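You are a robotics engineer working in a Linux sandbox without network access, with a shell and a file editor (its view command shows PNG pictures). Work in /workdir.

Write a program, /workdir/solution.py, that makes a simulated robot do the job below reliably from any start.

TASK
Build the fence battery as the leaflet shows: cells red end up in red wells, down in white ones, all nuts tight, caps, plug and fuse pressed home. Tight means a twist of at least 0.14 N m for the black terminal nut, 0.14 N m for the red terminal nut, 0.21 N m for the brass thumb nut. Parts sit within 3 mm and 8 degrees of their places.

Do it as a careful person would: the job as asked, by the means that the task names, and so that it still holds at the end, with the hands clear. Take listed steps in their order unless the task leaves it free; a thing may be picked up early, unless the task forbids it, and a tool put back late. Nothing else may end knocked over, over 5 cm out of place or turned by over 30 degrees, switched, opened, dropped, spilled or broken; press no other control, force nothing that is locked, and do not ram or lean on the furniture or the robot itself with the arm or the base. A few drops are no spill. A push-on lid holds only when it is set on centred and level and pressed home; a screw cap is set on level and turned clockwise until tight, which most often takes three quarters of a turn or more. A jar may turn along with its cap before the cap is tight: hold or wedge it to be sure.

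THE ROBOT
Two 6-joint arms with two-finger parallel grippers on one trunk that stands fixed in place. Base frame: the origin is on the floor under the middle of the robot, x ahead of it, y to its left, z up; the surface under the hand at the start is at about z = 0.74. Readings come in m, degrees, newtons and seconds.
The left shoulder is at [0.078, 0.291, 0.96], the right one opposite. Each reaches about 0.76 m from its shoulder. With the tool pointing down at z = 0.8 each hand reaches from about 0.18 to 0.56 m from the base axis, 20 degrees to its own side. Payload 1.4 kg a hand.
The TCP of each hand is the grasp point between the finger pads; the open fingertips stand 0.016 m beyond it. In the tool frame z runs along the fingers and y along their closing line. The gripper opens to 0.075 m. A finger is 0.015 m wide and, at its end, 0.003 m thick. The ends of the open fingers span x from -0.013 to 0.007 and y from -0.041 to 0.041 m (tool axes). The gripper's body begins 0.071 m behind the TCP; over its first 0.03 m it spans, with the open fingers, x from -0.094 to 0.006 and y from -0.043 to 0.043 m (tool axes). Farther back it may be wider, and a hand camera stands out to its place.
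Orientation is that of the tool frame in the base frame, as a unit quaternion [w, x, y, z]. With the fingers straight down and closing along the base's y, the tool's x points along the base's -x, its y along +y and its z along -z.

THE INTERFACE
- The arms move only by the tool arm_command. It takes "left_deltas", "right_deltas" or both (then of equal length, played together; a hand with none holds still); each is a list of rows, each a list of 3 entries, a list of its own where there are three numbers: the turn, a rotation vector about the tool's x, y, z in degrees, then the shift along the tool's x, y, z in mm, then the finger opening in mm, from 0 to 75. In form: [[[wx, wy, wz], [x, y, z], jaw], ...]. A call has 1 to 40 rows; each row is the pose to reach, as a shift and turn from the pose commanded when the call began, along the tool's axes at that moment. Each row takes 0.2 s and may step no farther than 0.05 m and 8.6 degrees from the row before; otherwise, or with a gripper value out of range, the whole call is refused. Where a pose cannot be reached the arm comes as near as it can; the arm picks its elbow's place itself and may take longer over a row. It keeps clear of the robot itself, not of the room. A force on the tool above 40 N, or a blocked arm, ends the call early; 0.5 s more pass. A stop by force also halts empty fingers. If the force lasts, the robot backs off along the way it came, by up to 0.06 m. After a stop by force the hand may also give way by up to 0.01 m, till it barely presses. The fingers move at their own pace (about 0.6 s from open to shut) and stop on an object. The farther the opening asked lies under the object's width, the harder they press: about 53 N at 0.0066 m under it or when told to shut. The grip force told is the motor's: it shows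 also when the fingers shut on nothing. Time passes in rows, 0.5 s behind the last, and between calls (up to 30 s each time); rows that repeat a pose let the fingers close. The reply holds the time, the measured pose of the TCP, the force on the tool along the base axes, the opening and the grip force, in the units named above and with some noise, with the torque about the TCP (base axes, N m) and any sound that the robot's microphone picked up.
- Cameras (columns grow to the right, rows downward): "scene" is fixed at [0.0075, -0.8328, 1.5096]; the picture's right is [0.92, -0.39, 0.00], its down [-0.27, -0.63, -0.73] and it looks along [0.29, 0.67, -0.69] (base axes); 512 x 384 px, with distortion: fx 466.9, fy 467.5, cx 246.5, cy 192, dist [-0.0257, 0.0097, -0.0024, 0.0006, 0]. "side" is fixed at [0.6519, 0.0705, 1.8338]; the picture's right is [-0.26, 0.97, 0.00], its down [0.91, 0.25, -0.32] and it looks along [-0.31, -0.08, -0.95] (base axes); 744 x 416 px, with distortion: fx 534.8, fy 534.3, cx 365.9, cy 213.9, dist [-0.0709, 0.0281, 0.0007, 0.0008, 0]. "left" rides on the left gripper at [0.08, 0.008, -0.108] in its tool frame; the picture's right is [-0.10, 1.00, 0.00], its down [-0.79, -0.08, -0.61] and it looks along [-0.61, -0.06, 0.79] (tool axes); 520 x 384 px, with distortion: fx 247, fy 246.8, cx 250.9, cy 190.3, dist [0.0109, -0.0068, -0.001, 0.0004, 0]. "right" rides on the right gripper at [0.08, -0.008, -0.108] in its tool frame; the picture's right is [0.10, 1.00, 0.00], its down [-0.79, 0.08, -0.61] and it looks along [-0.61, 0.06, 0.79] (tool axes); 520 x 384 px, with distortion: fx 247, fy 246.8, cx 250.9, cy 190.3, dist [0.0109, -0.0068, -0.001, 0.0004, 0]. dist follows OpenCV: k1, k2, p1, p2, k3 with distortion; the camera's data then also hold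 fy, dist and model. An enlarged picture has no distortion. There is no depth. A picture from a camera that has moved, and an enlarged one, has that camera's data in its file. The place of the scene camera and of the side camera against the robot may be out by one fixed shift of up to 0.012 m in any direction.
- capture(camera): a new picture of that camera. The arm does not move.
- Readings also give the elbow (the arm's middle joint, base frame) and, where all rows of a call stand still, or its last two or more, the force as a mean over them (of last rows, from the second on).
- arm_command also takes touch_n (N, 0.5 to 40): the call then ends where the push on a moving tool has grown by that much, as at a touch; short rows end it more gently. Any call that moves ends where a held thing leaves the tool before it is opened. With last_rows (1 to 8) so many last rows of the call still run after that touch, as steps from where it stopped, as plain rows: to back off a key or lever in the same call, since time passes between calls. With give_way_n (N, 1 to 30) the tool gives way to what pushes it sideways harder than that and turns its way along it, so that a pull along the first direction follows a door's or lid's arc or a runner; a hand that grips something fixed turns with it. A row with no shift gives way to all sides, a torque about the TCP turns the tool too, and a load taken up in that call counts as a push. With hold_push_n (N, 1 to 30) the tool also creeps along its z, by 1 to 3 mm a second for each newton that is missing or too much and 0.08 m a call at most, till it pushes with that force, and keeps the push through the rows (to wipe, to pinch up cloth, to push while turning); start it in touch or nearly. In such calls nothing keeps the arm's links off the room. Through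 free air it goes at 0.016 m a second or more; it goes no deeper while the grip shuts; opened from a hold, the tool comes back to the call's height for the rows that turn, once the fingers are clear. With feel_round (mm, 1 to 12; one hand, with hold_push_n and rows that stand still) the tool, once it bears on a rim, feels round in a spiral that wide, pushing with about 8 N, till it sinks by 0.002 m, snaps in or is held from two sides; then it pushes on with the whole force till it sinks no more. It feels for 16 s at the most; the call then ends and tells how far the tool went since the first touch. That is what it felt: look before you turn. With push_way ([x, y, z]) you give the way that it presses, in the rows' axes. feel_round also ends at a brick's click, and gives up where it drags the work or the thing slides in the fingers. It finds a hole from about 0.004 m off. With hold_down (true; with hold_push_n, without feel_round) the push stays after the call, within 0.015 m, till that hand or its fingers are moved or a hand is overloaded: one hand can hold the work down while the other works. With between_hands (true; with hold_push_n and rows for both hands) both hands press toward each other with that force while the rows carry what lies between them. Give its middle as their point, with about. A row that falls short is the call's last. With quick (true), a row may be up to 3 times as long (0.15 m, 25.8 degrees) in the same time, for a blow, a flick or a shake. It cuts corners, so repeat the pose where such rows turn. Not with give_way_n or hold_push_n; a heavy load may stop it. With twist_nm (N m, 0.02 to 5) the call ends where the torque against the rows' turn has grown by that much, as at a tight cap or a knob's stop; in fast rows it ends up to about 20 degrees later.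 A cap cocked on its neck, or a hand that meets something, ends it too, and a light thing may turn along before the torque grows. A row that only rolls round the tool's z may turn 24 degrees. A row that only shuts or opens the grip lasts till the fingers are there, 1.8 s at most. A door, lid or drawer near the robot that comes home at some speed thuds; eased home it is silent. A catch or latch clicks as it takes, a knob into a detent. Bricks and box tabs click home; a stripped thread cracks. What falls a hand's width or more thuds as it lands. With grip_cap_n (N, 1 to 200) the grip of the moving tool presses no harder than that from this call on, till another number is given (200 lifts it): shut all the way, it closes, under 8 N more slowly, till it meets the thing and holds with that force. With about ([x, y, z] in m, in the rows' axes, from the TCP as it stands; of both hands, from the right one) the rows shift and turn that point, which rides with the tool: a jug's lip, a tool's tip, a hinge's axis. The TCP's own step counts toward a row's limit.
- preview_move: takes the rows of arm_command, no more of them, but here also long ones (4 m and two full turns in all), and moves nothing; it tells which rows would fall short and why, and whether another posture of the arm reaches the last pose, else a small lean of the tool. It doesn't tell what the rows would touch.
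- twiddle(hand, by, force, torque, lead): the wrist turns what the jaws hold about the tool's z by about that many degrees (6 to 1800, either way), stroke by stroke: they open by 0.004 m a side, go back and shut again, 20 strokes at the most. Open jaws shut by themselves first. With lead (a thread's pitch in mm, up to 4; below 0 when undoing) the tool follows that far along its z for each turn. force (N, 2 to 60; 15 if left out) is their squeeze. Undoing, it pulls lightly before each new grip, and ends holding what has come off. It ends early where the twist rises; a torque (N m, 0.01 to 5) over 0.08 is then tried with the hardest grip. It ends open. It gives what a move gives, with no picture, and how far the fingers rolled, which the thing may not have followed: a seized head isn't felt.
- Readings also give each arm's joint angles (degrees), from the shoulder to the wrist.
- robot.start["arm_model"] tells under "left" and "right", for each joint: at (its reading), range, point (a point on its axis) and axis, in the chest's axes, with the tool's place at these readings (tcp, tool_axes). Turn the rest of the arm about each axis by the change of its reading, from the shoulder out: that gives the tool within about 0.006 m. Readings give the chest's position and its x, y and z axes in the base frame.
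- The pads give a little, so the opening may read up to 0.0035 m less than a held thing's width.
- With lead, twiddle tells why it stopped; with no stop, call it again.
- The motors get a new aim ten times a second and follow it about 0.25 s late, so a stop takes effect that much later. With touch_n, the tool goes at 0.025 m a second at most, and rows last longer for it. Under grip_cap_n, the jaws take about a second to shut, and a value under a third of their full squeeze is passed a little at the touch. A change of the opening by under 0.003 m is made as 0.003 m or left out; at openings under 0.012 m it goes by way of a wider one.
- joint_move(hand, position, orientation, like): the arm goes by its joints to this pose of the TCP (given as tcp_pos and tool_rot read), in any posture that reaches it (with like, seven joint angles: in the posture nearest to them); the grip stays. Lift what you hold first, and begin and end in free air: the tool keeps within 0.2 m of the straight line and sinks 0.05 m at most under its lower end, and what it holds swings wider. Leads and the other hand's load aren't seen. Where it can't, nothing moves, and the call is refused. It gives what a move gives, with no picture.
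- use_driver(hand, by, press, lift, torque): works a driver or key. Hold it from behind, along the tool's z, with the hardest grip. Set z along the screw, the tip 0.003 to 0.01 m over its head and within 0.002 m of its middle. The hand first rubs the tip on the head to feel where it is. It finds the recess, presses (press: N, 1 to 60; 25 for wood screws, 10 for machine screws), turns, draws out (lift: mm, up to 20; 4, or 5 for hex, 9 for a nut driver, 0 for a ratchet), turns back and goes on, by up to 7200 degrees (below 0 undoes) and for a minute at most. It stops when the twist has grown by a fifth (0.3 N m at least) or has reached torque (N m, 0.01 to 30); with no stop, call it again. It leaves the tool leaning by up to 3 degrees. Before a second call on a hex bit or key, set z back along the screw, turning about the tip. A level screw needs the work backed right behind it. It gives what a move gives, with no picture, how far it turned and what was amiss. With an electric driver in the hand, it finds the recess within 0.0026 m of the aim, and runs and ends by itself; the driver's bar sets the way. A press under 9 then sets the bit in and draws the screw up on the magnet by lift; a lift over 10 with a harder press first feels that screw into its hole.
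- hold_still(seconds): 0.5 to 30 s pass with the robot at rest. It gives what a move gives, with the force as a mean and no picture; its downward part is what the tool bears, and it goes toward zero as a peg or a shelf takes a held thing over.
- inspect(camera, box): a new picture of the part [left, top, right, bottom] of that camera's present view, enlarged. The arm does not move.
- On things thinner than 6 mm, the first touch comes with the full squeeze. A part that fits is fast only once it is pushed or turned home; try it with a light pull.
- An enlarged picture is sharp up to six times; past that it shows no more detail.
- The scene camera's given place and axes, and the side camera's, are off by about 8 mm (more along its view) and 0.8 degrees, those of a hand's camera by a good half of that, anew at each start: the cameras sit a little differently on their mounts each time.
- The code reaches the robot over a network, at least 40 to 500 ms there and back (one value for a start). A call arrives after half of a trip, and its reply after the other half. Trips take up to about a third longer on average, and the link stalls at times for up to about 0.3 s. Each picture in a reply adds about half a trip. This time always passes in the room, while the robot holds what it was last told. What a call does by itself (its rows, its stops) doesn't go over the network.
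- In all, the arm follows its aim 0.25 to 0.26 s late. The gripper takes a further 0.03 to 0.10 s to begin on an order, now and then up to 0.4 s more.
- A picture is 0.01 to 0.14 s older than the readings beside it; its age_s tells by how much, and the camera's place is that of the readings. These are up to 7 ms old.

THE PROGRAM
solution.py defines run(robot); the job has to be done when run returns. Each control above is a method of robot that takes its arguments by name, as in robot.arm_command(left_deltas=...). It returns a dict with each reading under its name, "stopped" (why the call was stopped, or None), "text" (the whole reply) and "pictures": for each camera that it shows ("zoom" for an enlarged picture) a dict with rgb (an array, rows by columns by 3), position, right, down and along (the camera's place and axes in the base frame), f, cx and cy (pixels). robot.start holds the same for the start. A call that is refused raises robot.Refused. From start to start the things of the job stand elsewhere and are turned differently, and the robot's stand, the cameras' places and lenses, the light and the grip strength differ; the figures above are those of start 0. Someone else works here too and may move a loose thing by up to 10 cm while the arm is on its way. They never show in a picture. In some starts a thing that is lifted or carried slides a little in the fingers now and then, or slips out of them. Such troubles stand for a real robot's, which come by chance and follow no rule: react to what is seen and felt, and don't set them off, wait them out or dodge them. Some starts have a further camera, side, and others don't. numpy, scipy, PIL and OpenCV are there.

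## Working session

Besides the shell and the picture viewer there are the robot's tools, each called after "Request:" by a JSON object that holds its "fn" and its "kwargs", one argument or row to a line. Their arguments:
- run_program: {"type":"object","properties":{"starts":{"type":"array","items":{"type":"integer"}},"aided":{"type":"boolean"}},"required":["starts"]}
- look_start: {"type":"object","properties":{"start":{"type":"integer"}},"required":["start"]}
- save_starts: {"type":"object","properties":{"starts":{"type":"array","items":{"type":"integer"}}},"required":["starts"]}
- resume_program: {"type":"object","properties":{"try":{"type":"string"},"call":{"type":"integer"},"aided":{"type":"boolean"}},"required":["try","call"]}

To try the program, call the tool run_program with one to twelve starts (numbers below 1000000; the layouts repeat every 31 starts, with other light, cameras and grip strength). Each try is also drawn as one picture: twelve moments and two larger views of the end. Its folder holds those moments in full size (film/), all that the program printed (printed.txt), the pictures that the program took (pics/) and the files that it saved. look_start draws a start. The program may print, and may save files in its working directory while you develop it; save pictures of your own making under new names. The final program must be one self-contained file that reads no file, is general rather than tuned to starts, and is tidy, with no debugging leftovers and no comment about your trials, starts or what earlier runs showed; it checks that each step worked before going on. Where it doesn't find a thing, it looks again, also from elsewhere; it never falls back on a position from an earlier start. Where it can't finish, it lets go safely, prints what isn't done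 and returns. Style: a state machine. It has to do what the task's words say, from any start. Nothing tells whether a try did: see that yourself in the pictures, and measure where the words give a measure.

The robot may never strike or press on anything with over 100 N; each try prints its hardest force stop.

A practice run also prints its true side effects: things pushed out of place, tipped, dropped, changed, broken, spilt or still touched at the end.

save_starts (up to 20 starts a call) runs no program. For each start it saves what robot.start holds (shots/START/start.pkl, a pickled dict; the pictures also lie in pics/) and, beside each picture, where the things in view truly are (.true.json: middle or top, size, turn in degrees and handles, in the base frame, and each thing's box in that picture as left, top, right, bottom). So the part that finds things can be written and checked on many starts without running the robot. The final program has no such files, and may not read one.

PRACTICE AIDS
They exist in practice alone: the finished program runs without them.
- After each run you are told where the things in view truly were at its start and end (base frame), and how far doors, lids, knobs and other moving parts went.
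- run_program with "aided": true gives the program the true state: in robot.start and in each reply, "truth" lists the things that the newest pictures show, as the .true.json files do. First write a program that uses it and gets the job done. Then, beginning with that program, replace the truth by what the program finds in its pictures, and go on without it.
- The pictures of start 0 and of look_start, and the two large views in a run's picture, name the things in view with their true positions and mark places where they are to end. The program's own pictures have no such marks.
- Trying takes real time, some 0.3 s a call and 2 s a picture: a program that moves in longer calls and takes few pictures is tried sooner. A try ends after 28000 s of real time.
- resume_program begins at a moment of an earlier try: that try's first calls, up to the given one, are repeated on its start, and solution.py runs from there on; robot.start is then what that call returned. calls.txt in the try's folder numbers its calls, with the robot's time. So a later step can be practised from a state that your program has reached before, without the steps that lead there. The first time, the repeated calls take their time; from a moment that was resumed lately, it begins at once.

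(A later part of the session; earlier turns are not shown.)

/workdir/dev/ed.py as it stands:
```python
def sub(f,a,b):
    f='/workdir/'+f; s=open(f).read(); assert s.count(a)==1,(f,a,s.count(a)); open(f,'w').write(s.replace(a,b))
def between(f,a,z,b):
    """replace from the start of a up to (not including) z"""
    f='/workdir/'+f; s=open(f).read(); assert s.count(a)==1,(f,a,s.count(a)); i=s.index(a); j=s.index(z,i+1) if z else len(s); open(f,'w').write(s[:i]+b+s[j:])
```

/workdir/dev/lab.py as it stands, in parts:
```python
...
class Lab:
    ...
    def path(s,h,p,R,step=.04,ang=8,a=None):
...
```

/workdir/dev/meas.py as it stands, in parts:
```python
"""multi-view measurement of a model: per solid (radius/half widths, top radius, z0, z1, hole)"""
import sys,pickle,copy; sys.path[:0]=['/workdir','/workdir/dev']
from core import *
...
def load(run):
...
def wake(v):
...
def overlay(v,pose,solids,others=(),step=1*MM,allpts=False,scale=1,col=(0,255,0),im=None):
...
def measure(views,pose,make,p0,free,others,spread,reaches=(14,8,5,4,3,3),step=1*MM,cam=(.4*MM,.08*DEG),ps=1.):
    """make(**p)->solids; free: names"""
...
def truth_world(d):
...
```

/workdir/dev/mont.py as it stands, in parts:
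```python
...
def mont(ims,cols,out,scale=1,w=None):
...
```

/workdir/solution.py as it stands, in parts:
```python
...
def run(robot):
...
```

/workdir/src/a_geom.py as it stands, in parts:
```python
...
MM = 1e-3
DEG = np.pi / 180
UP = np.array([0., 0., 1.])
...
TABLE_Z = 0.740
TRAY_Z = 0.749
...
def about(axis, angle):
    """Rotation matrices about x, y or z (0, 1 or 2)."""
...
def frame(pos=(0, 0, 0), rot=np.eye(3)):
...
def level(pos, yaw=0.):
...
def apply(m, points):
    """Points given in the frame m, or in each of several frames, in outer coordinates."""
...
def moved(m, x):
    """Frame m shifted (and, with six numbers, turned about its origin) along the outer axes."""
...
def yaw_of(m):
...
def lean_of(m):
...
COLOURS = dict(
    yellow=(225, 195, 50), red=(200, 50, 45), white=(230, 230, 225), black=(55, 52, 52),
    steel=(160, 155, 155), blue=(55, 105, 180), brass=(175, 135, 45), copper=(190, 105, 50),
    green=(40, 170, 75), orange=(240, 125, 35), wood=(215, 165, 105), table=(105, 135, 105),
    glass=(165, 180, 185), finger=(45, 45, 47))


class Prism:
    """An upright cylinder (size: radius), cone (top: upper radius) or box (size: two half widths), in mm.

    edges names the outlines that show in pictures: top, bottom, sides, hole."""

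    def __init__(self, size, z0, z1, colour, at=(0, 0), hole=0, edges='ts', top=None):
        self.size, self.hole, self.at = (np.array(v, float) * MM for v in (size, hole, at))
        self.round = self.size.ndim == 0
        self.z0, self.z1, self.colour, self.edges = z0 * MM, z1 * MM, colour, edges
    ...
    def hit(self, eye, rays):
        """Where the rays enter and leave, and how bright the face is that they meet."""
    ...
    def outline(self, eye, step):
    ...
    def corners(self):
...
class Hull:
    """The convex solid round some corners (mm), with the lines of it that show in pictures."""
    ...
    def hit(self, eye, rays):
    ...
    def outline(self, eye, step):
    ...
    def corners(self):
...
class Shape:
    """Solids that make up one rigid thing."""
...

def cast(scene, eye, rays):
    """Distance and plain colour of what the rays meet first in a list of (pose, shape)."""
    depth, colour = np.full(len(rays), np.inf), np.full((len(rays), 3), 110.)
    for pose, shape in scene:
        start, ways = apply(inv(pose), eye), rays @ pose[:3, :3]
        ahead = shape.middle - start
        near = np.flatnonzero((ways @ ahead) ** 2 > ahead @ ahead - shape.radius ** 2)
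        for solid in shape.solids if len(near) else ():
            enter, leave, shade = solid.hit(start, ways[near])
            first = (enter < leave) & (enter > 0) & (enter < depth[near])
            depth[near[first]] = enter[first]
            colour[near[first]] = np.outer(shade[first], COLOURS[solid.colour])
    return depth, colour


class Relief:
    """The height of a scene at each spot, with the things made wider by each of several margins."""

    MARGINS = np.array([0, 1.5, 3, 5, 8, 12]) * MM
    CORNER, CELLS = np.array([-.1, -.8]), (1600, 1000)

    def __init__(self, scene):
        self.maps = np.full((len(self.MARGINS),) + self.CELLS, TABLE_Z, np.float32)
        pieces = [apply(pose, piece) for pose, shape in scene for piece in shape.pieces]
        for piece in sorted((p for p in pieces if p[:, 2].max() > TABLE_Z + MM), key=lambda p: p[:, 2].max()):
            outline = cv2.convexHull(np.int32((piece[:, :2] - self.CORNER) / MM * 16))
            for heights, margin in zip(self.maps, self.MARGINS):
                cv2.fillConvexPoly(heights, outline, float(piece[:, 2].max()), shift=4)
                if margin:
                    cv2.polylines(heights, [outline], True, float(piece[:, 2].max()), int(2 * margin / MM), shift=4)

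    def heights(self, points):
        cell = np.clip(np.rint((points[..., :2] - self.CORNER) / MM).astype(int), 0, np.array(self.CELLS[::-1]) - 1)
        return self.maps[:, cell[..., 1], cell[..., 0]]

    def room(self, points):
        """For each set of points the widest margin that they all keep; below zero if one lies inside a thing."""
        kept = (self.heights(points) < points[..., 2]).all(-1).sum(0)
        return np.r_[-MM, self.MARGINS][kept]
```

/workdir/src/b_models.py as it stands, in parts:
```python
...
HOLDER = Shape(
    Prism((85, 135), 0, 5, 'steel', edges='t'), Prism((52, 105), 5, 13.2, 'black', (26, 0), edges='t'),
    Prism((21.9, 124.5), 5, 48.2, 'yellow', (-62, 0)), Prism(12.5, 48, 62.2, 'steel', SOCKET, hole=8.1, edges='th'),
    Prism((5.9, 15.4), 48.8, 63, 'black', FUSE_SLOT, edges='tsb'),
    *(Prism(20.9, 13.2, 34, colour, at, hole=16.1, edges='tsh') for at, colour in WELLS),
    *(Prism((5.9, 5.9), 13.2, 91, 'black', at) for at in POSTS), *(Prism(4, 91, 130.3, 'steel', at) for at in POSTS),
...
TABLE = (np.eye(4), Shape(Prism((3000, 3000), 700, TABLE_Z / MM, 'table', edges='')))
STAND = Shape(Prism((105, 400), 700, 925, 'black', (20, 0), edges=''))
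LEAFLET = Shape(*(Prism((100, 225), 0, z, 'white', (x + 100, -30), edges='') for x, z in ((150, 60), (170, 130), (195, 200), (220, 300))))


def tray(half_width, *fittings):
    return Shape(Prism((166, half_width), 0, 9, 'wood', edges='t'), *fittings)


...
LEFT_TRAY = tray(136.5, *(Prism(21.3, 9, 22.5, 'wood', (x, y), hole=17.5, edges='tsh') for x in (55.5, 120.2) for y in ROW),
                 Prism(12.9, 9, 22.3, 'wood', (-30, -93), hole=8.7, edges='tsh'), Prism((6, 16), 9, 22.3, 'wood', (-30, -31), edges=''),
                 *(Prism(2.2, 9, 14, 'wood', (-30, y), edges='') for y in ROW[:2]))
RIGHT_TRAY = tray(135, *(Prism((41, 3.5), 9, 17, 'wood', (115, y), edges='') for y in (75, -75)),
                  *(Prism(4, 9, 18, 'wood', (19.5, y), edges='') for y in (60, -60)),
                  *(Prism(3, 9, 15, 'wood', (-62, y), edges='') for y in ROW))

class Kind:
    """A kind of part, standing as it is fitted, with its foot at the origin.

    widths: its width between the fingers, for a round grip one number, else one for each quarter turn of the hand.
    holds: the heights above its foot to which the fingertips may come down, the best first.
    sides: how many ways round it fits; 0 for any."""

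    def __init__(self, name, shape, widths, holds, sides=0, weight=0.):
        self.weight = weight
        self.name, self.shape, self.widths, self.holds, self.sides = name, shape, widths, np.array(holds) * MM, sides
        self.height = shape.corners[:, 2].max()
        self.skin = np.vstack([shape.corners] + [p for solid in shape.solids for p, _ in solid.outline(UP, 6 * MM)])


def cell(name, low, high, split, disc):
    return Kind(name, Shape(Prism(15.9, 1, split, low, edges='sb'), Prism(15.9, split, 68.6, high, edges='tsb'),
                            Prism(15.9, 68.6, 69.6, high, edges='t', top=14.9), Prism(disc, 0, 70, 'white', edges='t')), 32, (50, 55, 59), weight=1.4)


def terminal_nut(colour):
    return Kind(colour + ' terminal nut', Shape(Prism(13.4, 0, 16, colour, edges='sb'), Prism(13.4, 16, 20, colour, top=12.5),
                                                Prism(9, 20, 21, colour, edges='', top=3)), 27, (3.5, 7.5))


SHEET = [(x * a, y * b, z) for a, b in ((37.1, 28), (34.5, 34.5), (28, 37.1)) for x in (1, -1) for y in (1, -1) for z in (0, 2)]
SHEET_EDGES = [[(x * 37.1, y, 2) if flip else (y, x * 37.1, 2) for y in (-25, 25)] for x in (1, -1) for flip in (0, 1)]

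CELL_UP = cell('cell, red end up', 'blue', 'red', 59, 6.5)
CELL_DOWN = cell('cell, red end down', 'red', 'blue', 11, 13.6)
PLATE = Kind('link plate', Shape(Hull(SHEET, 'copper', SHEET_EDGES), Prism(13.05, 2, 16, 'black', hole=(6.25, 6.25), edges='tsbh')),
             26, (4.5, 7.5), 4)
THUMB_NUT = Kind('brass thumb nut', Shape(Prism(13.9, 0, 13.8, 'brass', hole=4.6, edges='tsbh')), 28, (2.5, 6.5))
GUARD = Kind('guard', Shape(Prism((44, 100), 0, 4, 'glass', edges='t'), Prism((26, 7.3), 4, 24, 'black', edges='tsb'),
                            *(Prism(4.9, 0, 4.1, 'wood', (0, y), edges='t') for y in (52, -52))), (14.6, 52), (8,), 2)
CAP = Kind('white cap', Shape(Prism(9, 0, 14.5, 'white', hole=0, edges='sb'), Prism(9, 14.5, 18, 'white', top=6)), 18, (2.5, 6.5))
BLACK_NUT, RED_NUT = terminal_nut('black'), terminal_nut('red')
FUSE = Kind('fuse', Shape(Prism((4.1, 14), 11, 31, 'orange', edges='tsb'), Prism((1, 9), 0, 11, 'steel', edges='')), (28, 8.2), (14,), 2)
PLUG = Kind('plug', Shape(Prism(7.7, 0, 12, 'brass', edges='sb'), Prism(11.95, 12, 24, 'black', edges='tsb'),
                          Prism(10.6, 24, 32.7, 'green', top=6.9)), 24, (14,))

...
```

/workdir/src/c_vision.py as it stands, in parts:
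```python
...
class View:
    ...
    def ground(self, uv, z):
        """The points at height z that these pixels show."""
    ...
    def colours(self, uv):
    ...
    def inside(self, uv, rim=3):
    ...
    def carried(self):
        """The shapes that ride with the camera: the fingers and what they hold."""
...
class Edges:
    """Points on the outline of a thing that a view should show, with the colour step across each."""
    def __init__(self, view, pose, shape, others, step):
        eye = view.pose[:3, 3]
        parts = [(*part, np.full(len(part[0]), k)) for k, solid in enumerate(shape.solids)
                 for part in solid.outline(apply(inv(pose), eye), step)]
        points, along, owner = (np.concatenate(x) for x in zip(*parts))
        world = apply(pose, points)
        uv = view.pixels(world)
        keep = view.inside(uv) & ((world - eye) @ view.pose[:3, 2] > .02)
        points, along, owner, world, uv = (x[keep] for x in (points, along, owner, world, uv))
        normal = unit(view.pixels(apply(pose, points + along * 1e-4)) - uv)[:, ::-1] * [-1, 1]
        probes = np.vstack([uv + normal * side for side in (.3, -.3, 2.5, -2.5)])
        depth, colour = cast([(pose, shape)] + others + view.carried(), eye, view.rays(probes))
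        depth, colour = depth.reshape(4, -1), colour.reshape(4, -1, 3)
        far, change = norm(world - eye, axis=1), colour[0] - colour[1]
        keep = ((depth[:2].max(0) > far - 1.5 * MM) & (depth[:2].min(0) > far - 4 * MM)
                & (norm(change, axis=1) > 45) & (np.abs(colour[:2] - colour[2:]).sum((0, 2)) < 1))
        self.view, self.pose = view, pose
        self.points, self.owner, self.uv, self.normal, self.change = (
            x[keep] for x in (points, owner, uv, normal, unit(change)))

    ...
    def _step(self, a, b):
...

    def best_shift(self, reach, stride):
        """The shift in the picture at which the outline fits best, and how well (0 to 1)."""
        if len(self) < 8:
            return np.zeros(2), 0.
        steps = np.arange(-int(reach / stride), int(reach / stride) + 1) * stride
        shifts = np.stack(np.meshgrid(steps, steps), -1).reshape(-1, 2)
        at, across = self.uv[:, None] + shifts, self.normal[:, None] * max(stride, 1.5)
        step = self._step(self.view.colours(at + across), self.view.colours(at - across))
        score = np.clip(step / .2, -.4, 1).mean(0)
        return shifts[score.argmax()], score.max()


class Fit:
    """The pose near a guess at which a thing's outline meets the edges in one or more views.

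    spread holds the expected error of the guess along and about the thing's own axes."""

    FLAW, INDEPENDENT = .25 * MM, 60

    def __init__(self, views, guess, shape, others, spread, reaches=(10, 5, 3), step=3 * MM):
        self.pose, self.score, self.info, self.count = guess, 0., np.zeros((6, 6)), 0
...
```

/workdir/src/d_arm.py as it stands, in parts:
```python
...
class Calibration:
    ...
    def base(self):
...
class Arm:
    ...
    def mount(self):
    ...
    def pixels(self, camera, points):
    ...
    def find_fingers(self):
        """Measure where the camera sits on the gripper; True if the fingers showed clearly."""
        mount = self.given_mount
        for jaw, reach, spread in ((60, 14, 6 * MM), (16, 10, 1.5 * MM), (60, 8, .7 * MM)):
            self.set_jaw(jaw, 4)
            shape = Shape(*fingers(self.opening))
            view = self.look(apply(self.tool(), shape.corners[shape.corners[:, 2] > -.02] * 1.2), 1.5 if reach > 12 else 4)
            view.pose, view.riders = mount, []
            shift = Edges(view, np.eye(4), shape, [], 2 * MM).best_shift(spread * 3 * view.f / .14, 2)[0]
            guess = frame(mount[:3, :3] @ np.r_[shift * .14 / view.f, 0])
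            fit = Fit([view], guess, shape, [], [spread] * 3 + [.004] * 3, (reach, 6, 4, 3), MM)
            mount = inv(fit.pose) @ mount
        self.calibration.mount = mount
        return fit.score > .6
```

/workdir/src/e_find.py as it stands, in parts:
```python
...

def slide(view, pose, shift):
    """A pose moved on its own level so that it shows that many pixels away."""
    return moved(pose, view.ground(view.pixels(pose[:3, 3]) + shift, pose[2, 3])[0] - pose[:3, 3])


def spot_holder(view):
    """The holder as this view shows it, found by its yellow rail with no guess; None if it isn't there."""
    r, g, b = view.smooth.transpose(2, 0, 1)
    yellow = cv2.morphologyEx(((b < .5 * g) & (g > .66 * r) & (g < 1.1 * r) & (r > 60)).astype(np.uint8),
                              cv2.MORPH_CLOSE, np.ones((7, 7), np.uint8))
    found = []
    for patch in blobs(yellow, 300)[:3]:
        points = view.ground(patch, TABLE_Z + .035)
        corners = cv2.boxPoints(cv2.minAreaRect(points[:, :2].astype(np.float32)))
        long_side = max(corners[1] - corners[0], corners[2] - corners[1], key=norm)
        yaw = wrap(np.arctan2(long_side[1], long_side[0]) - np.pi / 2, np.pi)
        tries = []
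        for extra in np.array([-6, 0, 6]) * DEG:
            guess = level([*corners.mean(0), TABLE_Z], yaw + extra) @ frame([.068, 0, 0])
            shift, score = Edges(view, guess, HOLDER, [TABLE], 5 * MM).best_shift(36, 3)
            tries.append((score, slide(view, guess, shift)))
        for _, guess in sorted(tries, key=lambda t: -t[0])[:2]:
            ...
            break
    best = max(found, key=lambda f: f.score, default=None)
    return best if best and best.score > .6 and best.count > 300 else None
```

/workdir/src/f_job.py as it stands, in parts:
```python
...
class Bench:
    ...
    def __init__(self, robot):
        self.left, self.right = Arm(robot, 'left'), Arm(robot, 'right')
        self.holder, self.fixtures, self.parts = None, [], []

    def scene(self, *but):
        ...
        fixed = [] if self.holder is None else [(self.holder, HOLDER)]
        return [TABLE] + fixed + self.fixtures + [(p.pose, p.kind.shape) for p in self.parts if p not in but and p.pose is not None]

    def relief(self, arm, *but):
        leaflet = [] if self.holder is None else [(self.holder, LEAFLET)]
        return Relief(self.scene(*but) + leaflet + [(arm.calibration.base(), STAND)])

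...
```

View /workdir/v/a.png

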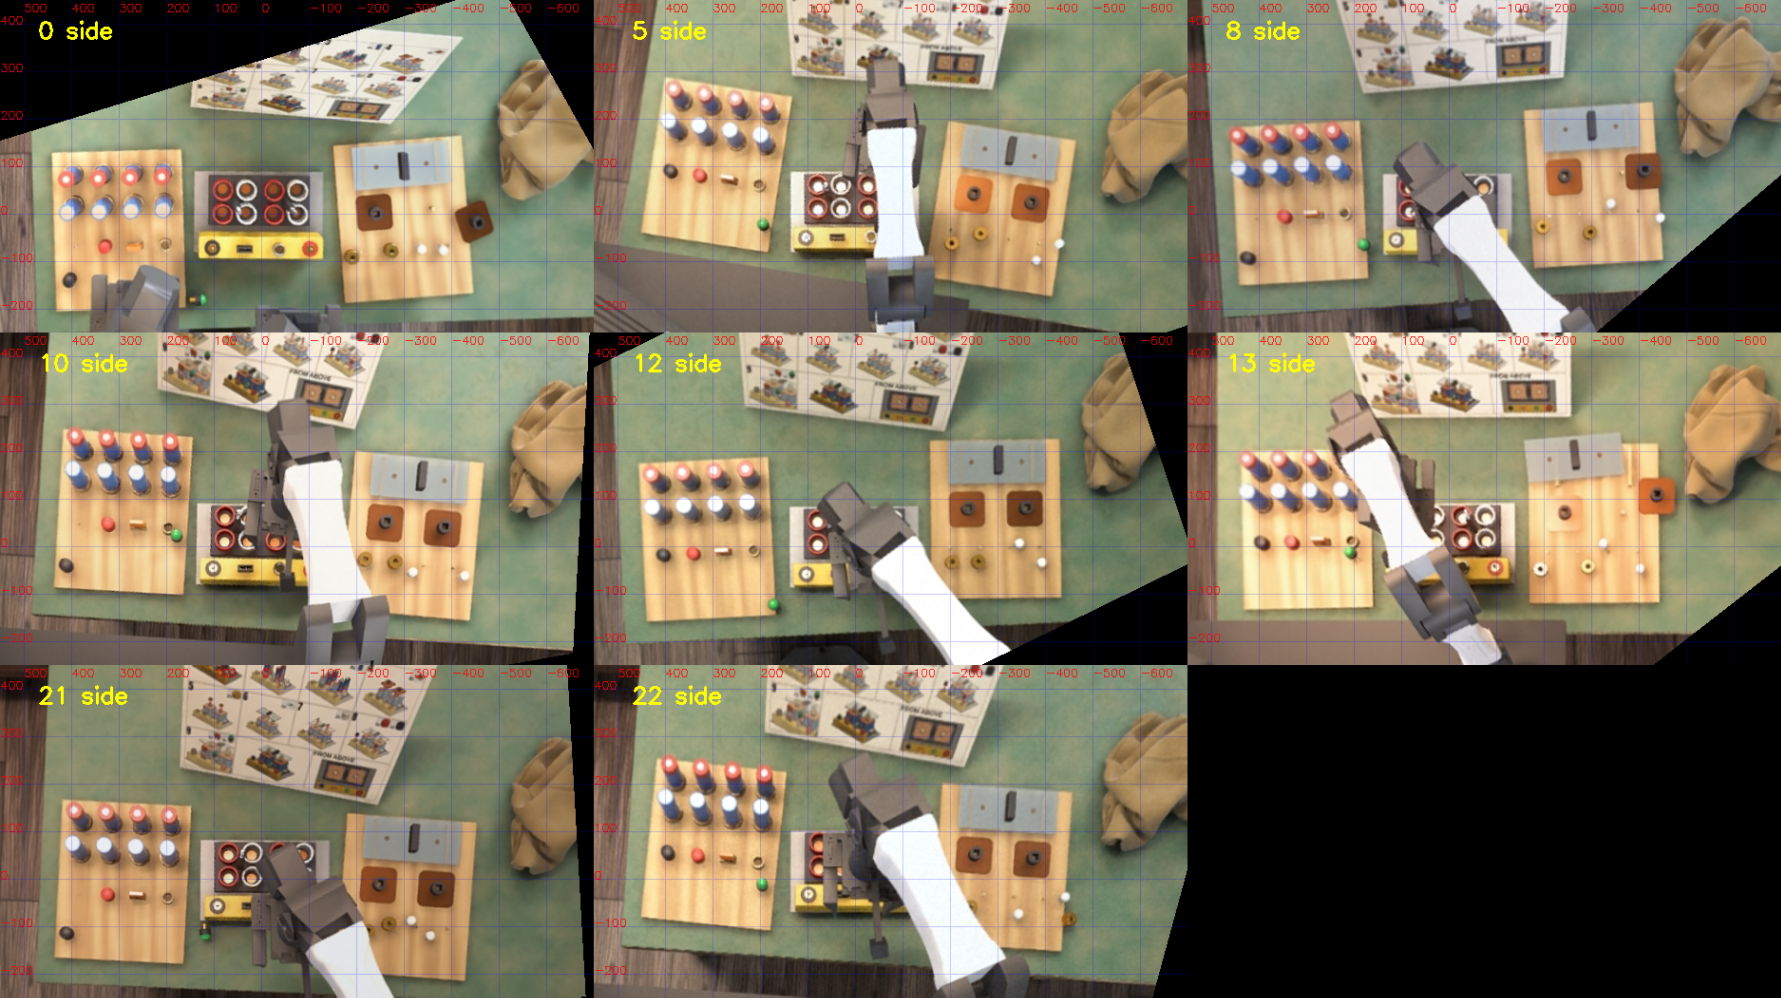

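```bash
cd /workdir && python3 - <<'E'
import sys; sys.path[:0]=['/workdir/dev']
from ed import *
between('src/a_geom.py',"def cast(","class Relief",'''def cast(scene, eye, rays):
    """Distance, plain colour and name of the colour of what the rays meet first in a list of (pose, shape)."""
    depth, colour, paint = np.full(len(rays), np.inf), np.full((len(rays), 3), 110.), np.full(len(rays), '', object)
    for pose, shape in scene:
        start, ways = apply(inv(pose), eye), rays @ pose[:3, :3]
        ahead = shape.middle - start
        near = np.flatnonzero((ways @ ahead) ** 2 > ahead @ ahead - shape.radius ** 2)
        for solid in shape.solids if len(near) else ():
            enter, leave, shade = solid.hit(start, ways[near])
            first = (enter < leave) & (enter > 0) & (enter < depth[near])
            depth[near[first]], paint[near[first]] = enter[first], solid.colour
            colour[near[first]] = np.outer(shade[first], COLOURS[solid.colour])
    return depth, colour, paint


''')
sub('src/a_geom.py',"""finger=(45, 45, 47))
""","""finger=(45, 45, 47))
LOOKS = dict(
    blue=lambda r, g, b: (b > 1.25 * r) & (b > 1.05 * g),
    red=lambda r, g, b: (r > 1.4 * g) & (g < 1.25 * b + 12),
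    orange=lambda r, g, b: (r > 1.35 * g) & (g > 1.25 * b),
    green=lambda r, g, b: (g > 1.6 * r) & (g > 1.15 * b),
    black=lambda r, g, b: (g < 125) & (np.maximum(r, g) - b < .3 * g + 12) & (b < 1.2 * r + 10),
    white=lambda r, g, b: (b > .78 * r) & (r > .94 * g) & (g > 110),
    brass=lambda r, g, b: ((b < .6 * g) & (r > g) & (r < 1.6 * g)) | (g > 235),
    copper=lambda r, g, b: ((r > 1.25 * g) & (g > 1.1 * b)) | (r > 245))
""")
sub('src/c_vision.py',"depth, colour = cast(","depth, colour, _ = cast(")
between('src/c_vision.py',"    def best_shift(","class Fit",'''    def scores(self, poses, across):
        """How well the outline fits, from 0 to the number of its points, with the thing at each of these poses."""
        total = []
        for some in np.array_split(poses, len(poses) // 4000 + 1):
            uv = self.view.pixels(apply(some, self.points)).swapaxes(0, 1)
            side = self.normal[:, None] * max(across, 1.5)
            step = self._step(self.view.colours(uv + side), self.view.colours(uv - side))
            total.append((np.clip(step / .2, -.4, 1) * self.view.inside(uv)).sum(0))
        return np.concatenate(total)


class Faces:
    """Points on the faces of a thing that a view should show, with their colours."""

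    def __init__(self, view, pose, shape, others):
        eye, uv = view.pose[:3, 3], view.pixels(apply(pose, shape.corners))
        grid = np.stack(np.meshgrid(*np.linspace(uv.min(0), uv.max(0), 15)[1:-1].T), -1).reshape(-1, 2)
        rays = view.rays(grid)
        depth, _, paint = cast([(pose, shape)], eye, rays)
        solid = np.isin(paint, list(LOOKS))
        keep = solid & view.inside(grid) & (depth < cast(others + view.carried(), eye, rays)[0] + MM)
        self.view, self.shown = view, keep.sum() / max(1, solid.sum())
        self.points, self.paint = apply(inv(pose), eye + rays[keep] * depth[keep, None]), paint[keep]

    def likeness(self, poses, most=200):
        """The share of the points that have their colour, with the thing at each of these poses."""
        shares = []
        for name in set(self.paint):
            points = self.points[self.paint == name]
            uv = self.view.pixels(apply(poses, points[::len(points) // most + 1]))
            shares.append((LOOKS[name](*np.moveaxis(self.view.colours(uv), -1, 0)).mean(-1), len(points) ** .5))
        return sum(share * weight for share, weight in shares) / sum(w for _, w in shares) if shares else np.zeros(len(poses))


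def search(views, guess, shape, others, reach, stride, step=2 * MM, axes=np.eye(3)):
    """The pose on a grid round a guess at which a thing's outline fits best, and how well (0 to 1).

    reach gives the extent of the grid along three axes and as a turn about the vertical."""
    edges = [e for e in (Edges(v, guess, shape, others, step) for v in views) if len(e)]
    count = sum(map(len, edges))
    if count < 8:
        return guess, 0.
    strides = [stride] * 3 + [stride / shape.radius * 1.3]
    grid = np.stack(np.meshgrid(*(np.arange(-int(r / s), int(r / s) + 1) * s for r, s in zip(reach, strides))), -1).reshape(-1, 4)
    poses = moved(guess, np.c_[grid[:, :3] @ axes.T, np.outer(grid[:, 3], UP)])
    score = sum(e.scores(poses, .7 * stride * e.view.f / norm(guess[:3, 3] - e.view.pose[:3, 3])) for e in edges) / count
    best = (score - .03 * ((grid / (np.array(reach) + 1e-9)) ** 2).sum(1)).argmax()
    return poses[best], score[best]


''')
sub('src/d_arm.py',"""            shift = Edges(view, np.eye(4), shape, [], 2 * MM).best_shift(spread * 3 * view.f / .14, 2)[0]
            guess = frame(mount[:3, :3] @ np.r_[shift * .14 / view.f, 0])
""","""            guess = search([view], np.eye(4), shape, [], [3 * spread] * 3 + [0], spread / 4)[0]
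""")
between('src/e_find.py',"def slide(","def spot_holder","")
between('src/e_find.py',"        tries = []\n","    best = max(found","""        guess = level([*corners.mean(0), TABLE_Z], yaw) @ frame([.068, 0, 0])
        guess = search([view], guess, HOLDER, [TABLE], [.04, .04, 0, 9 * DEG], 4 * MM, 7 * MM)[0]
        found.append(Fit([view], guess, HOLDER, [], [.03] * 3 + [.08] * 3, (16, 10, 7, 5, 3)))
        if found[-1].score > .68:
            break
""")
between('src/b_models.py',"LEAFLET =","\n\ndef tray","""BOARD = [[(x + z * .42, y, z) for x in (0, 3) for y in (212, -212) for z in (low, low + 50)] for low in range(0, 300, 50)]
LEAFLET = Shape(Hull(BOARD[0], 'white', [(BOARD[0][0], BOARD[0][2]), BOARD[0][:2], BOARD[0][2:4]]),
                *(Hull(slab, 'white') for slab in BOARD[1:]), Prism((100, 212), 0, 300, 'white', (226, 0), edges=''))
WOOD = (np.eye(4), Shape(Prism((3000, 3000), 700, TRAY_Z / MM, 'wood', edges='')))
""")
between('src/b_models.py',"class Kind","SHEET = ",'''class Kind:
    """A kind of part, standing as it is fitted, with its foot at the origin.

    widths: its width between the fingers, for a round grip one number, else one for each quarter turn of the hand.
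    holds: the heights above its foot to which the fingertips may come down, the best first.
    sides: how many ways round it fits; 0 for any.
    lies: if it can fall over, the height of its axis then."""

    def __init__(self, name, shape, widths, holds, sides=0, weight=0., lies=None):
        self.name, self.shape, self.widths, self.holds = name, shape, widths, np.array(holds) * MM
        self.sides, self.weight, self.height = sides, weight, shape.corners[:, 2].max()
        self.skin = np.vstack([shape.corners] + [p for solid in shape.solids for p, _ in solid.outline(UP, 6 * MM)])
        turns = np.arange(0, 360 / sides, 10) * DEG if sides else [0.]
        self.standing = [level([0, 0, 0], yaw) for yaw in turns]
        self.fallen = [] if lies is None else [level([0, 0, lies * MM], yaw) @ frame([-self.height / 2, 0, 0], about(1, np.pi / 2))
                                               for yaw in np.arange(0, 360, 15) * DEG]


def cell(name, low, high, split, disc):
    return Kind(name, Shape(Prism(16, 1, split, low, edges='sb'), Prism(16, split, 68.6, high, edges='tsb'),
                            Prism(16, 68.6, 69.6, high, edges='t', top=15), Prism(disc, 0, 70, 'steel', edges='t')),
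                32, (50, 55, 59), weight=1.4, lies=16)


def terminal_nut(colour):
    return Kind(colour + ' terminal nut', Shape(Prism(13.4, 0, 16, colour, edges='sb'), Prism(13.4, 16, 20, colour, top=12.5),
                                                Prism(9, 20, 21, colour, edges='', top=3)), 27, (3.5, 7.5), lies=13.4)


''')
sub('src/b_models.py',"28, (2.5, 6.5))","28, (2.5, 6.5), lies=14)")
sub('src/b_models.py',"18, (2.5, 6.5))","18, (2.5, 6.5), lies=9)")
sub('src/b_models.py',"(14,), 2)","(14,), 2, lies=4.1)")
sub('src/b_models.py',"24, (14,))","24, (14,), lies=12)")
sub('src/f_job.py',"""        leaflet = [] if self.holder is None else [(self.holder, LEAFLET)]
        return Relief(self.scene(*but) + leaflet + [(arm.calibration.base(), STAND)])""","""        return Relief(self.scene(*but) + self.leaflet + [(arm.calibration.base(), STAND)])""")
sub('src/f_job.py',"self.holder, self.fixtures, self.parts = None, [], []","self.holder, self.leaflet, self.trays, self.parts = None, [], [], []")
sub('src/f_job.py',"fixed + self.fixtures +","fixed + self.trays +")
E
cat > src/f_parts.py <<'E'

# ---------------------------------------------------------------- finding parts

class Sighting:
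    """A part of some kind as one view shows it near a guess, lying on what is there."""

    def __init__(self, view, kind, guess, others, relief, reach=5 * MM):
        shape, upright = kind.shape, lean_of(guess) < 45 * DEG
        under = relief.heights(apply(guess, kind.skin))[0]
        uneven = np.ptp(under) > 2 * MM
        turns = kind.sides or not upright
        guess, _ = search([view], guess, shape, others, [reach, reach, 4 * MM, .14 if turns else 0], 1.3 * MM + reach / 20)
        lean, spin = .1 if uneven or not upright else .006, .06 if kind.sides else 1e-5
        fit = Fit([view], guess, shape, others, [.003] * 3 + [lean, lean, spin], (9, 6, 4, 3), 1.5 * MM)
        faces = Faces(view, fit.pose, shape, others)
        self.view, self.kind, self.pose, self.shown = view, kind, fit.pose, faces.shown
        self.middle = apply(self.pose, shape.middle)
        self.outline, self.likeness = fit.score, faces.likeness(fit.pose[None])[0]
        self.score = self.outline * self.likeness * min(1, faces.shown / .6)


def on_tray(trays, points):
    return np.any([(np.abs(apply(inv(pose), points)[..., :2]) < shape.solids[0].size).all(-1) for pose, shape in trays], 0)


def candidates(view, kind, rests, trays, most=3):
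    """The poses at which the view looks most like a part of this kind, resting in one of the given ways."""
    size, middle = np.array(view.rgb.shape[1::-1]), kind.height / 2
    stride = max(3, 2.5 * MM * view.f / norm(view.ground(size / 2, TRAY_Z)[0] - view.pose[:3, 3]))
    grid = np.stack(np.meshgrid(*(np.arange(stride, n, stride) for n in size)), -1).reshape(-1, 2)
    found = []
    for backdrop, z in ((WOOD, TRAY_Z), (TABLE, TABLE_Z)):
        spots, centre = (view.ground(uv, z + middle) - middle * UP for uv in (grid, size / 2))
        spots = spots[on_tray(trays, spots) == (backdrop is WOOD)]
        for rest in rests if len(spots) else ():
            poses, sample = moved(rest, spots), moved(rest, centre[0])
            likeness = Faces(view, sample, kind.shape, []).likeness(poses, 5)
            edges = Edges(view, sample, kind.shape, [backdrop], kind.shape.radius / 7)
            like = np.flatnonzero(likeness > .45)
            if len(like) and len(edges):
                score = edges.scores(poses[like], .7 * stride) / len(edges) * likeness[like]
                found += [(score[k], poses[like[k]]) for k in np.argsort(-score)[:40] if score[k] > .2]
    chosen = []
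    for _, pose in sorted(found, key=lambda f: -f[0]):
        if len(chosen) < most and all(norm(apply(pose, kind.shape.middle) - apply(p, kind.shape.middle)) > .02 for p in chosen):
            chosen.append(pose)
    return chosen
E
python3 build.py
cat > /tmp/t.py <<'E'
import sys,time; sys.path[:0]=['/workdir/dev']
from meas import *
ims=[]
for run in('013_start0','013_start13','013_start21'):
    d=load(run); V=[wake(v) for v in d['views']]; H=d['holder']; t=time.time()
    sides={'right':V[15:27],'left':V[-12:]}; cal=V[6:15]+V[27:36]
    g,s=search(cal[::3],H@frame([.24,0,0]),LEAFLET,[TABLE,(H,HOLDER)],[.09,.08,0,16*DEG],6*MM,8*MM); print(run,'leaflet',apply(inv(H),g[:3,3]),yaw_of(inv(H)@g)/DEG,s,time.time()-t)
    ims.append(overlay(cal[0],g,LEAFLET,allpts=True,step=8*MM))
    T=[]; W=truth_world(d)
    for side,shape,y in(('left',LEFT_TRAY,.3),('right',RIGHT_TRAY,-.3)):
        c=[t for t in d['truth'] if 'lithium' in t['name']]
        g=H@frame([.03,y,0])
        for k in range(3): g,s=search(sides[side],g,shape,[TABLE],[[.09,.05,0,13*DEG],[.02,.02,0,4*DEG],[.006,.006,0,DEG]][k],[8*MM,4*MM,2*MM][k],12*MM)
        f=Fit(sides[side],g,shape,[TABLE],[.005,.005,.003,.005,.005,.02],(12,8,5)); print(side,apply(inv(H),f.pose[:3,3]),yaw_of(inv(H)@f.pose)/DEG,s,f.score,time.time()-t); T.append((f.pose,shape))
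    scene=[TABLE,(H,HOLDER)]+T; rel=Relief(scene); tr=[(x['name'],apply(W,x['centre'])) for x in d['truth']]
    for side,kinds in(('left',(CELL_UP,CELL_DOWN,BLACK_NUT,RED_NUT,FUSE,PLUG)),('right',(GUARD,PLATE,THUMB_NUT,CAP))):
        for k in kinds:
            t=time.time(); S=[Sighting(v,k,p,scene,rel) for v in sides[side] for p in candidates(v,k,k.standing+(k.fallen if k is PLUG else []),T,4 if 'cell' in k.name else 2)]; G=[]
            for s in sorted(S,key=lambda s:-s.score):
                for g in G:
                    if norm(g[0].middle-s.middle)<.015: g.append(s); break
                else: G.append([s])
            def nm(s): 
                n,p=min(tr,key=lambda x:norm(x[1]-s.middle)); return n[:5]+'%.0f'%(norm(p-s.middle)*1000) if norm(p-s.middle)<.02 else '?%d,%d'%tuple(apply(inv(H),s.middle)[:2]*1000)
            print('  ',k.name[-9:],'%.0fs'%(time.time()-t),' | '.join('%s %.2f*%.2f%s %s'%(nm(g[0]),g[0].outline,g[0].likeness,'L'*int(lean_of(g[0].pose)>1),','.join('%d'%(100*s.score) for s in g[:3])) for g in G[:6 if 'cell' in k.name else 4]))
mont(ims,3,'v/a.png')
E
python3 /tmp/t.py
```

```text
013_start0 leaflet [0.21 0.01 0.  ] -5.830197551222041 0.6077634766431195 0.38976454734802246
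left [-0.04  0.29 -0.  ] 1.9631481374522437 0.4008438467263017 0.29628113042822335 0.997565746307373
right [-0.01 -0.3  -0.  ] 5.203931431359279 0.5584600247903315 0.4271004483324244 1.220205545425415
   ed end up 1s lithi7 0.82*0.93 75,63,47 | lithi5 0.68*0.96 65,56,49 | lithi7 0.69*0.88 60,50 | lithi9 0.70*0.69 48,46,44 | lithi9 0.43*0.46 19 | lithi9 0.38*0.49 18
    end down 1s lithi2 0.78*0.86 67,64 | lithi8 0.71*0.91 64,50 | lithi4 0.70*0.87 60,50 | lithi6 0.67*0.90 60,56 | lithi5 0.72*0.56 40,23 | lithi5 0.65*0.56 36,24
   minal nut 0s black5 0.78*0.64 50,49,43 | ?172,526 0.37*0.88 32 | ?174,493 0.32*0.87 27 | ?-255,519 0.24*0.99 23
   minal nut 0s red t6 0.72*0.90 64,61 | ?111,309 0.54*0.83 37 | ?102,246 0.36*0.52 18,12 | ?124,325 0.27*0.69 18
   fuse 3s ?-69,256 0.71*0.99 70,31 | red t19 0.40*0.86 22,21,20 | ?134,526 0.19*0.97 18 | ?36,92 0.36*0.45 16
   plug 5s ?-182,126 0.48*0.97L 46,44 | ?-19,59 0.62*0.64L 19 | ?173,483 0.27*0.70L 18 | black4 0.36*0.42L 15,12,9
   guard 5s clear4 0.64*1.00 63,63 | ?133,-298 0.11*0.71 7 | ?48,61 0.18*0.00 0 | ?333,85 0.38*0.00 0
   ink plate 4s coppe3 0.61*0.95 57,48,47 | coppe9 0.62*0.76 45,8 | ?23,-241 0.33*0.63 20,19 | ?-26,-243 0.25*0.68 16
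   thumb nut 1s ?-74,-275 0.68*0.72 49,45,32 | brass4 0.66*0.73 47 | ?258,-34 0.31*0.69 21 | ?-50,-116 0.55*0.69 17
   white cap 1s ?-71,-383 0.48*0.97 46,35,32 | ?228,138 0.36*1.00 35 | white3 0.39*0.87 33,24 | ?-17,-427 0.33*0.96 23,16
013_start13 leaflet [ 0.28 -0.04  0.  ] -2.91509877561107 0.5790791676462967 0.34967875480651855
left [ 0.03  0.3  -0.  ] 0.7985059372171207 0.38649662582142524 0.2924906585789442 0.9239587783813477
right [ 0.04 -0.3   0.  ] 0.7978671738949684 0.5077841217483543 0.3663262815464567 1.1479346752166748
   ed end up 1s lithi10 0.65*0.97 63,21 | lithi2 0.65*0.88 57,46 | lithi1 0.63*0.83 52,40 | lithi2 0.58*0.89 51 | lithi4 0.55*0.49 26 | lithi9 0.36*0.51 18
    end down 1s lithi11 0.76*0.96 72,50,46 | lithi3 0.72*0.79 56,55,45 | lithi2 0.69*0.77 53,50,42 | lithi3 0.71*0.72 51,51 | lithi6 0.60*0.62 37 | lithi4 0.61*0.50 30
   minal nut 1s ?21,94 0.64*0.96 53 | black1 0.86*0.60 52,29 | ?105,506 0.49*0.99 48 | ?199,541 0.48*0.96 46
   minal nut 0s red t2 0.83*0.79 65,61,48 | ?207,364 0.34*0.74 25 | ?211,252 0.32*0.78 24 | ?223,232 0.29*0.81 23
   fuse 3s ?0,262 0.56*1.00 55,54,26 | red t19 0.40*0.94 37,19 | ?-62,124 0.70*0.76 27 | black19 0.28*0.67 18,11
   plug 5s ?-23,202 0.68*0.45 30,28 | ?-87,107 0.50*0.55L 27,14 | black2 0.36*0.39L 14 | ?-27,96 0.33*0.51L 10
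   guard 5s clear14 0.70*1.00 69,63 | ?49,-106 0.33*0.73 23 | ?53,-80 0.12*0.67 4 | ?63,175 0.09*0.00 0
   ink plate 5s coppe8 0.67*0.94 63,62,47 | coppe6 0.37*0.74 27,23,13 | brass8 0.30*0.61 18 | ?-54,-286 0.28*0.63 17
   thumb nut 0s ?-52,-288 0.64*0.66 42,28,27 | brass3 0.59*0.61 36,28 | ?4,203 0.37*0.25 9 | ?-8,-95 0.35*0.01 0
   white cap 0s ?-2,-321 0.51*0.75 37,28 | white5 0.51*0.70 35,31,31 | ?274,-104 0.27*1.00 27 | ?276,40 0.19*1.00 19
013_start21 leaflet [0.21 0.02 0.  ] -10.202845714638315 0.8704199814482004 0.3934597969055176
left [-0.   0.3 -0. ] -2.7018714327768296 0.47775077872786237 0.37774097576623744 1.0161800384521484
right [-0.03 -0.3  -0.  ] -3.7815229874091285 0.8001663164095468 0.6302045509072512 1.2732300758361816
   ed end up 1s lithi0 0.64*0.86 54 | lithi5 0.67*0.77 51,47 | lithi1 0.61*0.80 49 | lithi1 0.63*0.75 47,40 | lithi10 0.45*0.52 23 | lithi12 0.36*0.52 18
    end down 1s lithi6 0.82*0.86 70,57,41 | lithi10 0.75*0.88 66,58,55 | lithi9 0.71*0.86 61,49 | lithi10 0.71*0.84 60,58 | lithi7 0.56*0.55 30 | lithi4 0.50*0.33 16
   minal nut 1s black5 0.82*0.62 51,44,22 | ?191,479 0.41*0.87 35 | ?187,540 0.42*0.81 33 | ?-274,413 0.46*0.90 31,29
   minal nut 0s red t3 0.80*0.79 63,62 | ?165,298 0.34*0.77 26 | ?160,221 0.33*0.77 25 | ?176,152 0.29*0.81 23
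   fuse 4s ?-37,263 0.73*1.00 72,64,56 | ?-54,271 0.40*1.00 39,34 | ?-55,339 0.60*0.97 26,26,18 | ?-237,421 0.31*0.74 22
   plug 5s ?-113,133 0.29*0.79L 22,6 | black3 0.38*0.48L 18 | ?-80,129 0.30*0.43L 13 | ?95,251 0.31*0.28L 8,7
   guard 6s clear5 0.76*1.00 75,75 | ?48,5 0.30*1.00 24 | ?11,-91 0.09*0.60 5 | ?0,-1 0.00*0.67 0
   ink plate 5s coppe6 0.80*0.96 76,76,74 | coppe4 0.76*0.94 71,54,49 | ?10,-241 0.37*0.73 27 | ?2,-360 0.33*0.74 24,24
   thumb nut 0s ?-92,-258 0.65*0.81 52,47,47 | brass5 0.60*0.85 51,37,30 | ?274,22 0.38*0.79 29 | ?215,-130 0.28*0.54 15
   white cap 1s ?348,-159 0.50*0.99 49 | ?-85,-303 0.60*0.64 37,35,23 | white5 0.56*0.63 35,34,32 | ?263,-246 0.32*1.00 29
```

```bash
cd /workdir && cat > /tmp/t.py <<'E'
import sys,time; sys.path[:0]=['/workdir/dev']
from meas import *
ims=[]
for run,xy in(('013_start0',(-.182,.126)),('013_start21',(-.113,.133)),('013_start13',(-.023,.202))):
    d=load(run); V=[wake(v) for v in d['views']]; H=d['holder']; p=apply(H,[*xy,.015])
    C=[v for v in V[6:] if v.inside(v.pixels(p),15) and cast(v.carried(),v.pose[:3,3],v.rays(v.pixels(p)))[0][0]>1]
    C.sort(key=lambda v:norm(p-v.pose[:3,3])/v.f)
    for v in C[:4]:
        u=v.pixels(p); r=.032*v.f/norm(p-v.pose[:3,3]); M=np.array([[160/r,0,160-u[0]*160/r],[0,160/r,160-u[1]*160/r]])
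        im=cv2.warpAffine(v.rgb[...,::-1].copy(),M,(320,320),flags=cv2.INTER_CUBIC); cv2.putText(im,'%s %d'%(run[-2:],v.n),(3,18),0,.6,(0,255,255),2); ims.append(im)
mont(ims,4,'v/a.png')
E
python3 /tmp/t.py
```

```text
(no output)
```

View /workdir/v/a.png

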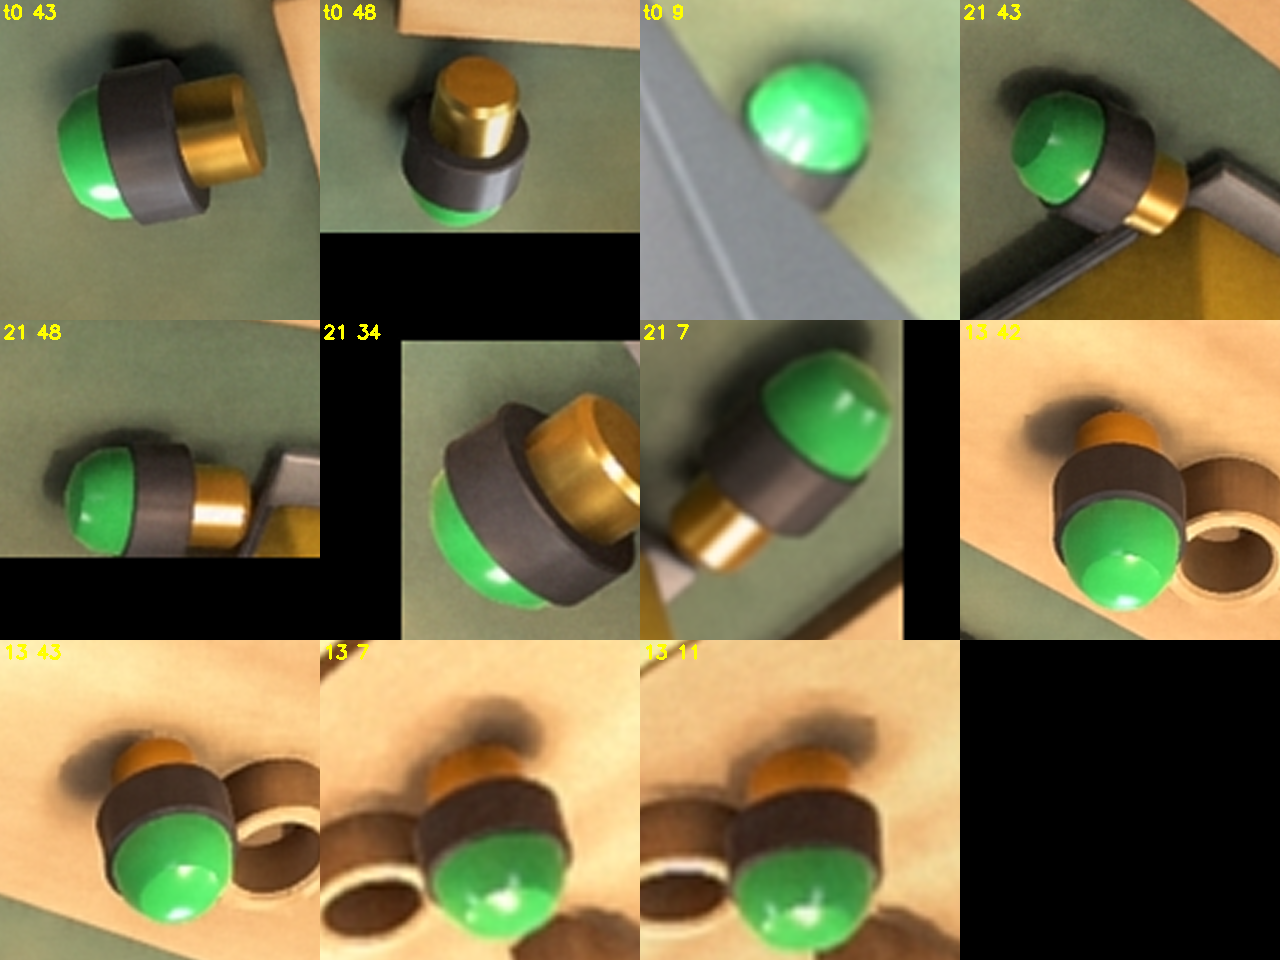

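```bash
cd /workdir && cat > /tmp/t.py <<'E'
import sys,time; sys.path[:0]=['/workdir/dev']
from meas import *
def crop(v,im,p,r=.028):
    u=v.pixels(p); r=r*v.f/norm(p-v.pose[:3,3]); M=np.array([[160/r,0,160-u[0]*160/r],[0,160/r,160-u[1]*160/r]])
    return cv2.warpAffine(im,M*[[1/3,1/3,1]],(320,320),flags=cv2.INTER_CUBIC)
def plug(rp=7.7,z1=12,rc=11.95,z2=24,rd=10.9,z3=29,r3=9.8,z4=33,r4=6.5):
    return [Prism(rp,.8,z1,'brass',edges='sb'),Prism(rc,z1,z2,'black',edges='tsb'),Prism(rd,z2,z3,'green',top=r3,edges='bst'),Prism(r3,z3,z4,'green',top=r4,edges='st')]
def cap(r=9,z1=14.5,z2=18,r2=6): return [Prism(r,0,z1,'white',edges='sbt'),Prism(r,z1,z2,'white',top=r2,edges='st')]
ims=[]
for run,xy,ns,kind,z,bg,mk in(('013_start0',(-.182,.126),(43,48),PLUG,.74,TABLE,plug),('013_start13',(-.023,.202),(42,43),PLUG,.749,WOOD,plug),('013_start0',(-.071,-.383),None,CAP,.749,WOOD,cap),('013_start21',(-.085,-.303),None,CAP,.749,WOOD,cap)):
    d=load(run); V=[wake(v) for v in d['views']]; H=d['holder']; p=apply(H,[*xy,0]); p[2]=z
    C=[V[n] for n in ns] if ns else [v for v in V[15:27] if v.inside(v.pixels(p),30)][:2]
    rests=kind.fallen if z==.74 else kind.standing
    g=max((search(C,moved(r,p),kind.shape,[bg],[.008,.008,.002,0],1.5*MM) for r in rests),key=lambda x:x[1])[0]
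    import inspect; p0={k:v.default for k,v in inspect.signature(mk).parameters.items()}
    pp,pose,C=measure(C,g,mk,p0,list(p0),[bg],[.003]*3+[.15 if z==.74 else .005]*2+[1e-5],(8,5,4,3,3),cam=(1*MM,.2*DEG))
    for v in C: ims.append(crop(v,overlay(v,pose,mk(**pp),[bg],scale=3),apply(pose,kind.shape.middle)))
mont(ims,4,'v/a.png')
E
python3 /tmp/t.py
```

```text
score 0.49 rp=7.78(0.08) z1=13.97(0.29) rc=13.12(0.12) z2=21.86(0.18) rd=10.42(0.78) z3=28.52(0.73) r3=7.23(0.25) z4=32.90(0.29) r4=6.54(0.27) pos [220.01  62.55 752.36] lean 100.2
score 0.66 rp=10.19(0.14) z1=12.52(0.26) rc=11.50(0.12) z2=23.99(0.97) rd=10.88(0.66) z3=28.85(0.67) r3=9.38(0.29) z4=33.09(0.31) r4=6.94(0.08) pos [315.55  16.27 749.37] lean 0.1
score 0.60 r=9.22(0.09) z1=15.13(0.73) z2=17.13(0.74) r2=7.79(0.43) pos [ 338.06 -461.46  748.27] lean 0.2
score 0.62 r=9.08(0.09) z1=14.04(0.63) z2=18.76(0.60) r2=6.95(0.11) pos [ 396.99 -436.9   748.86] lean 0.2
```

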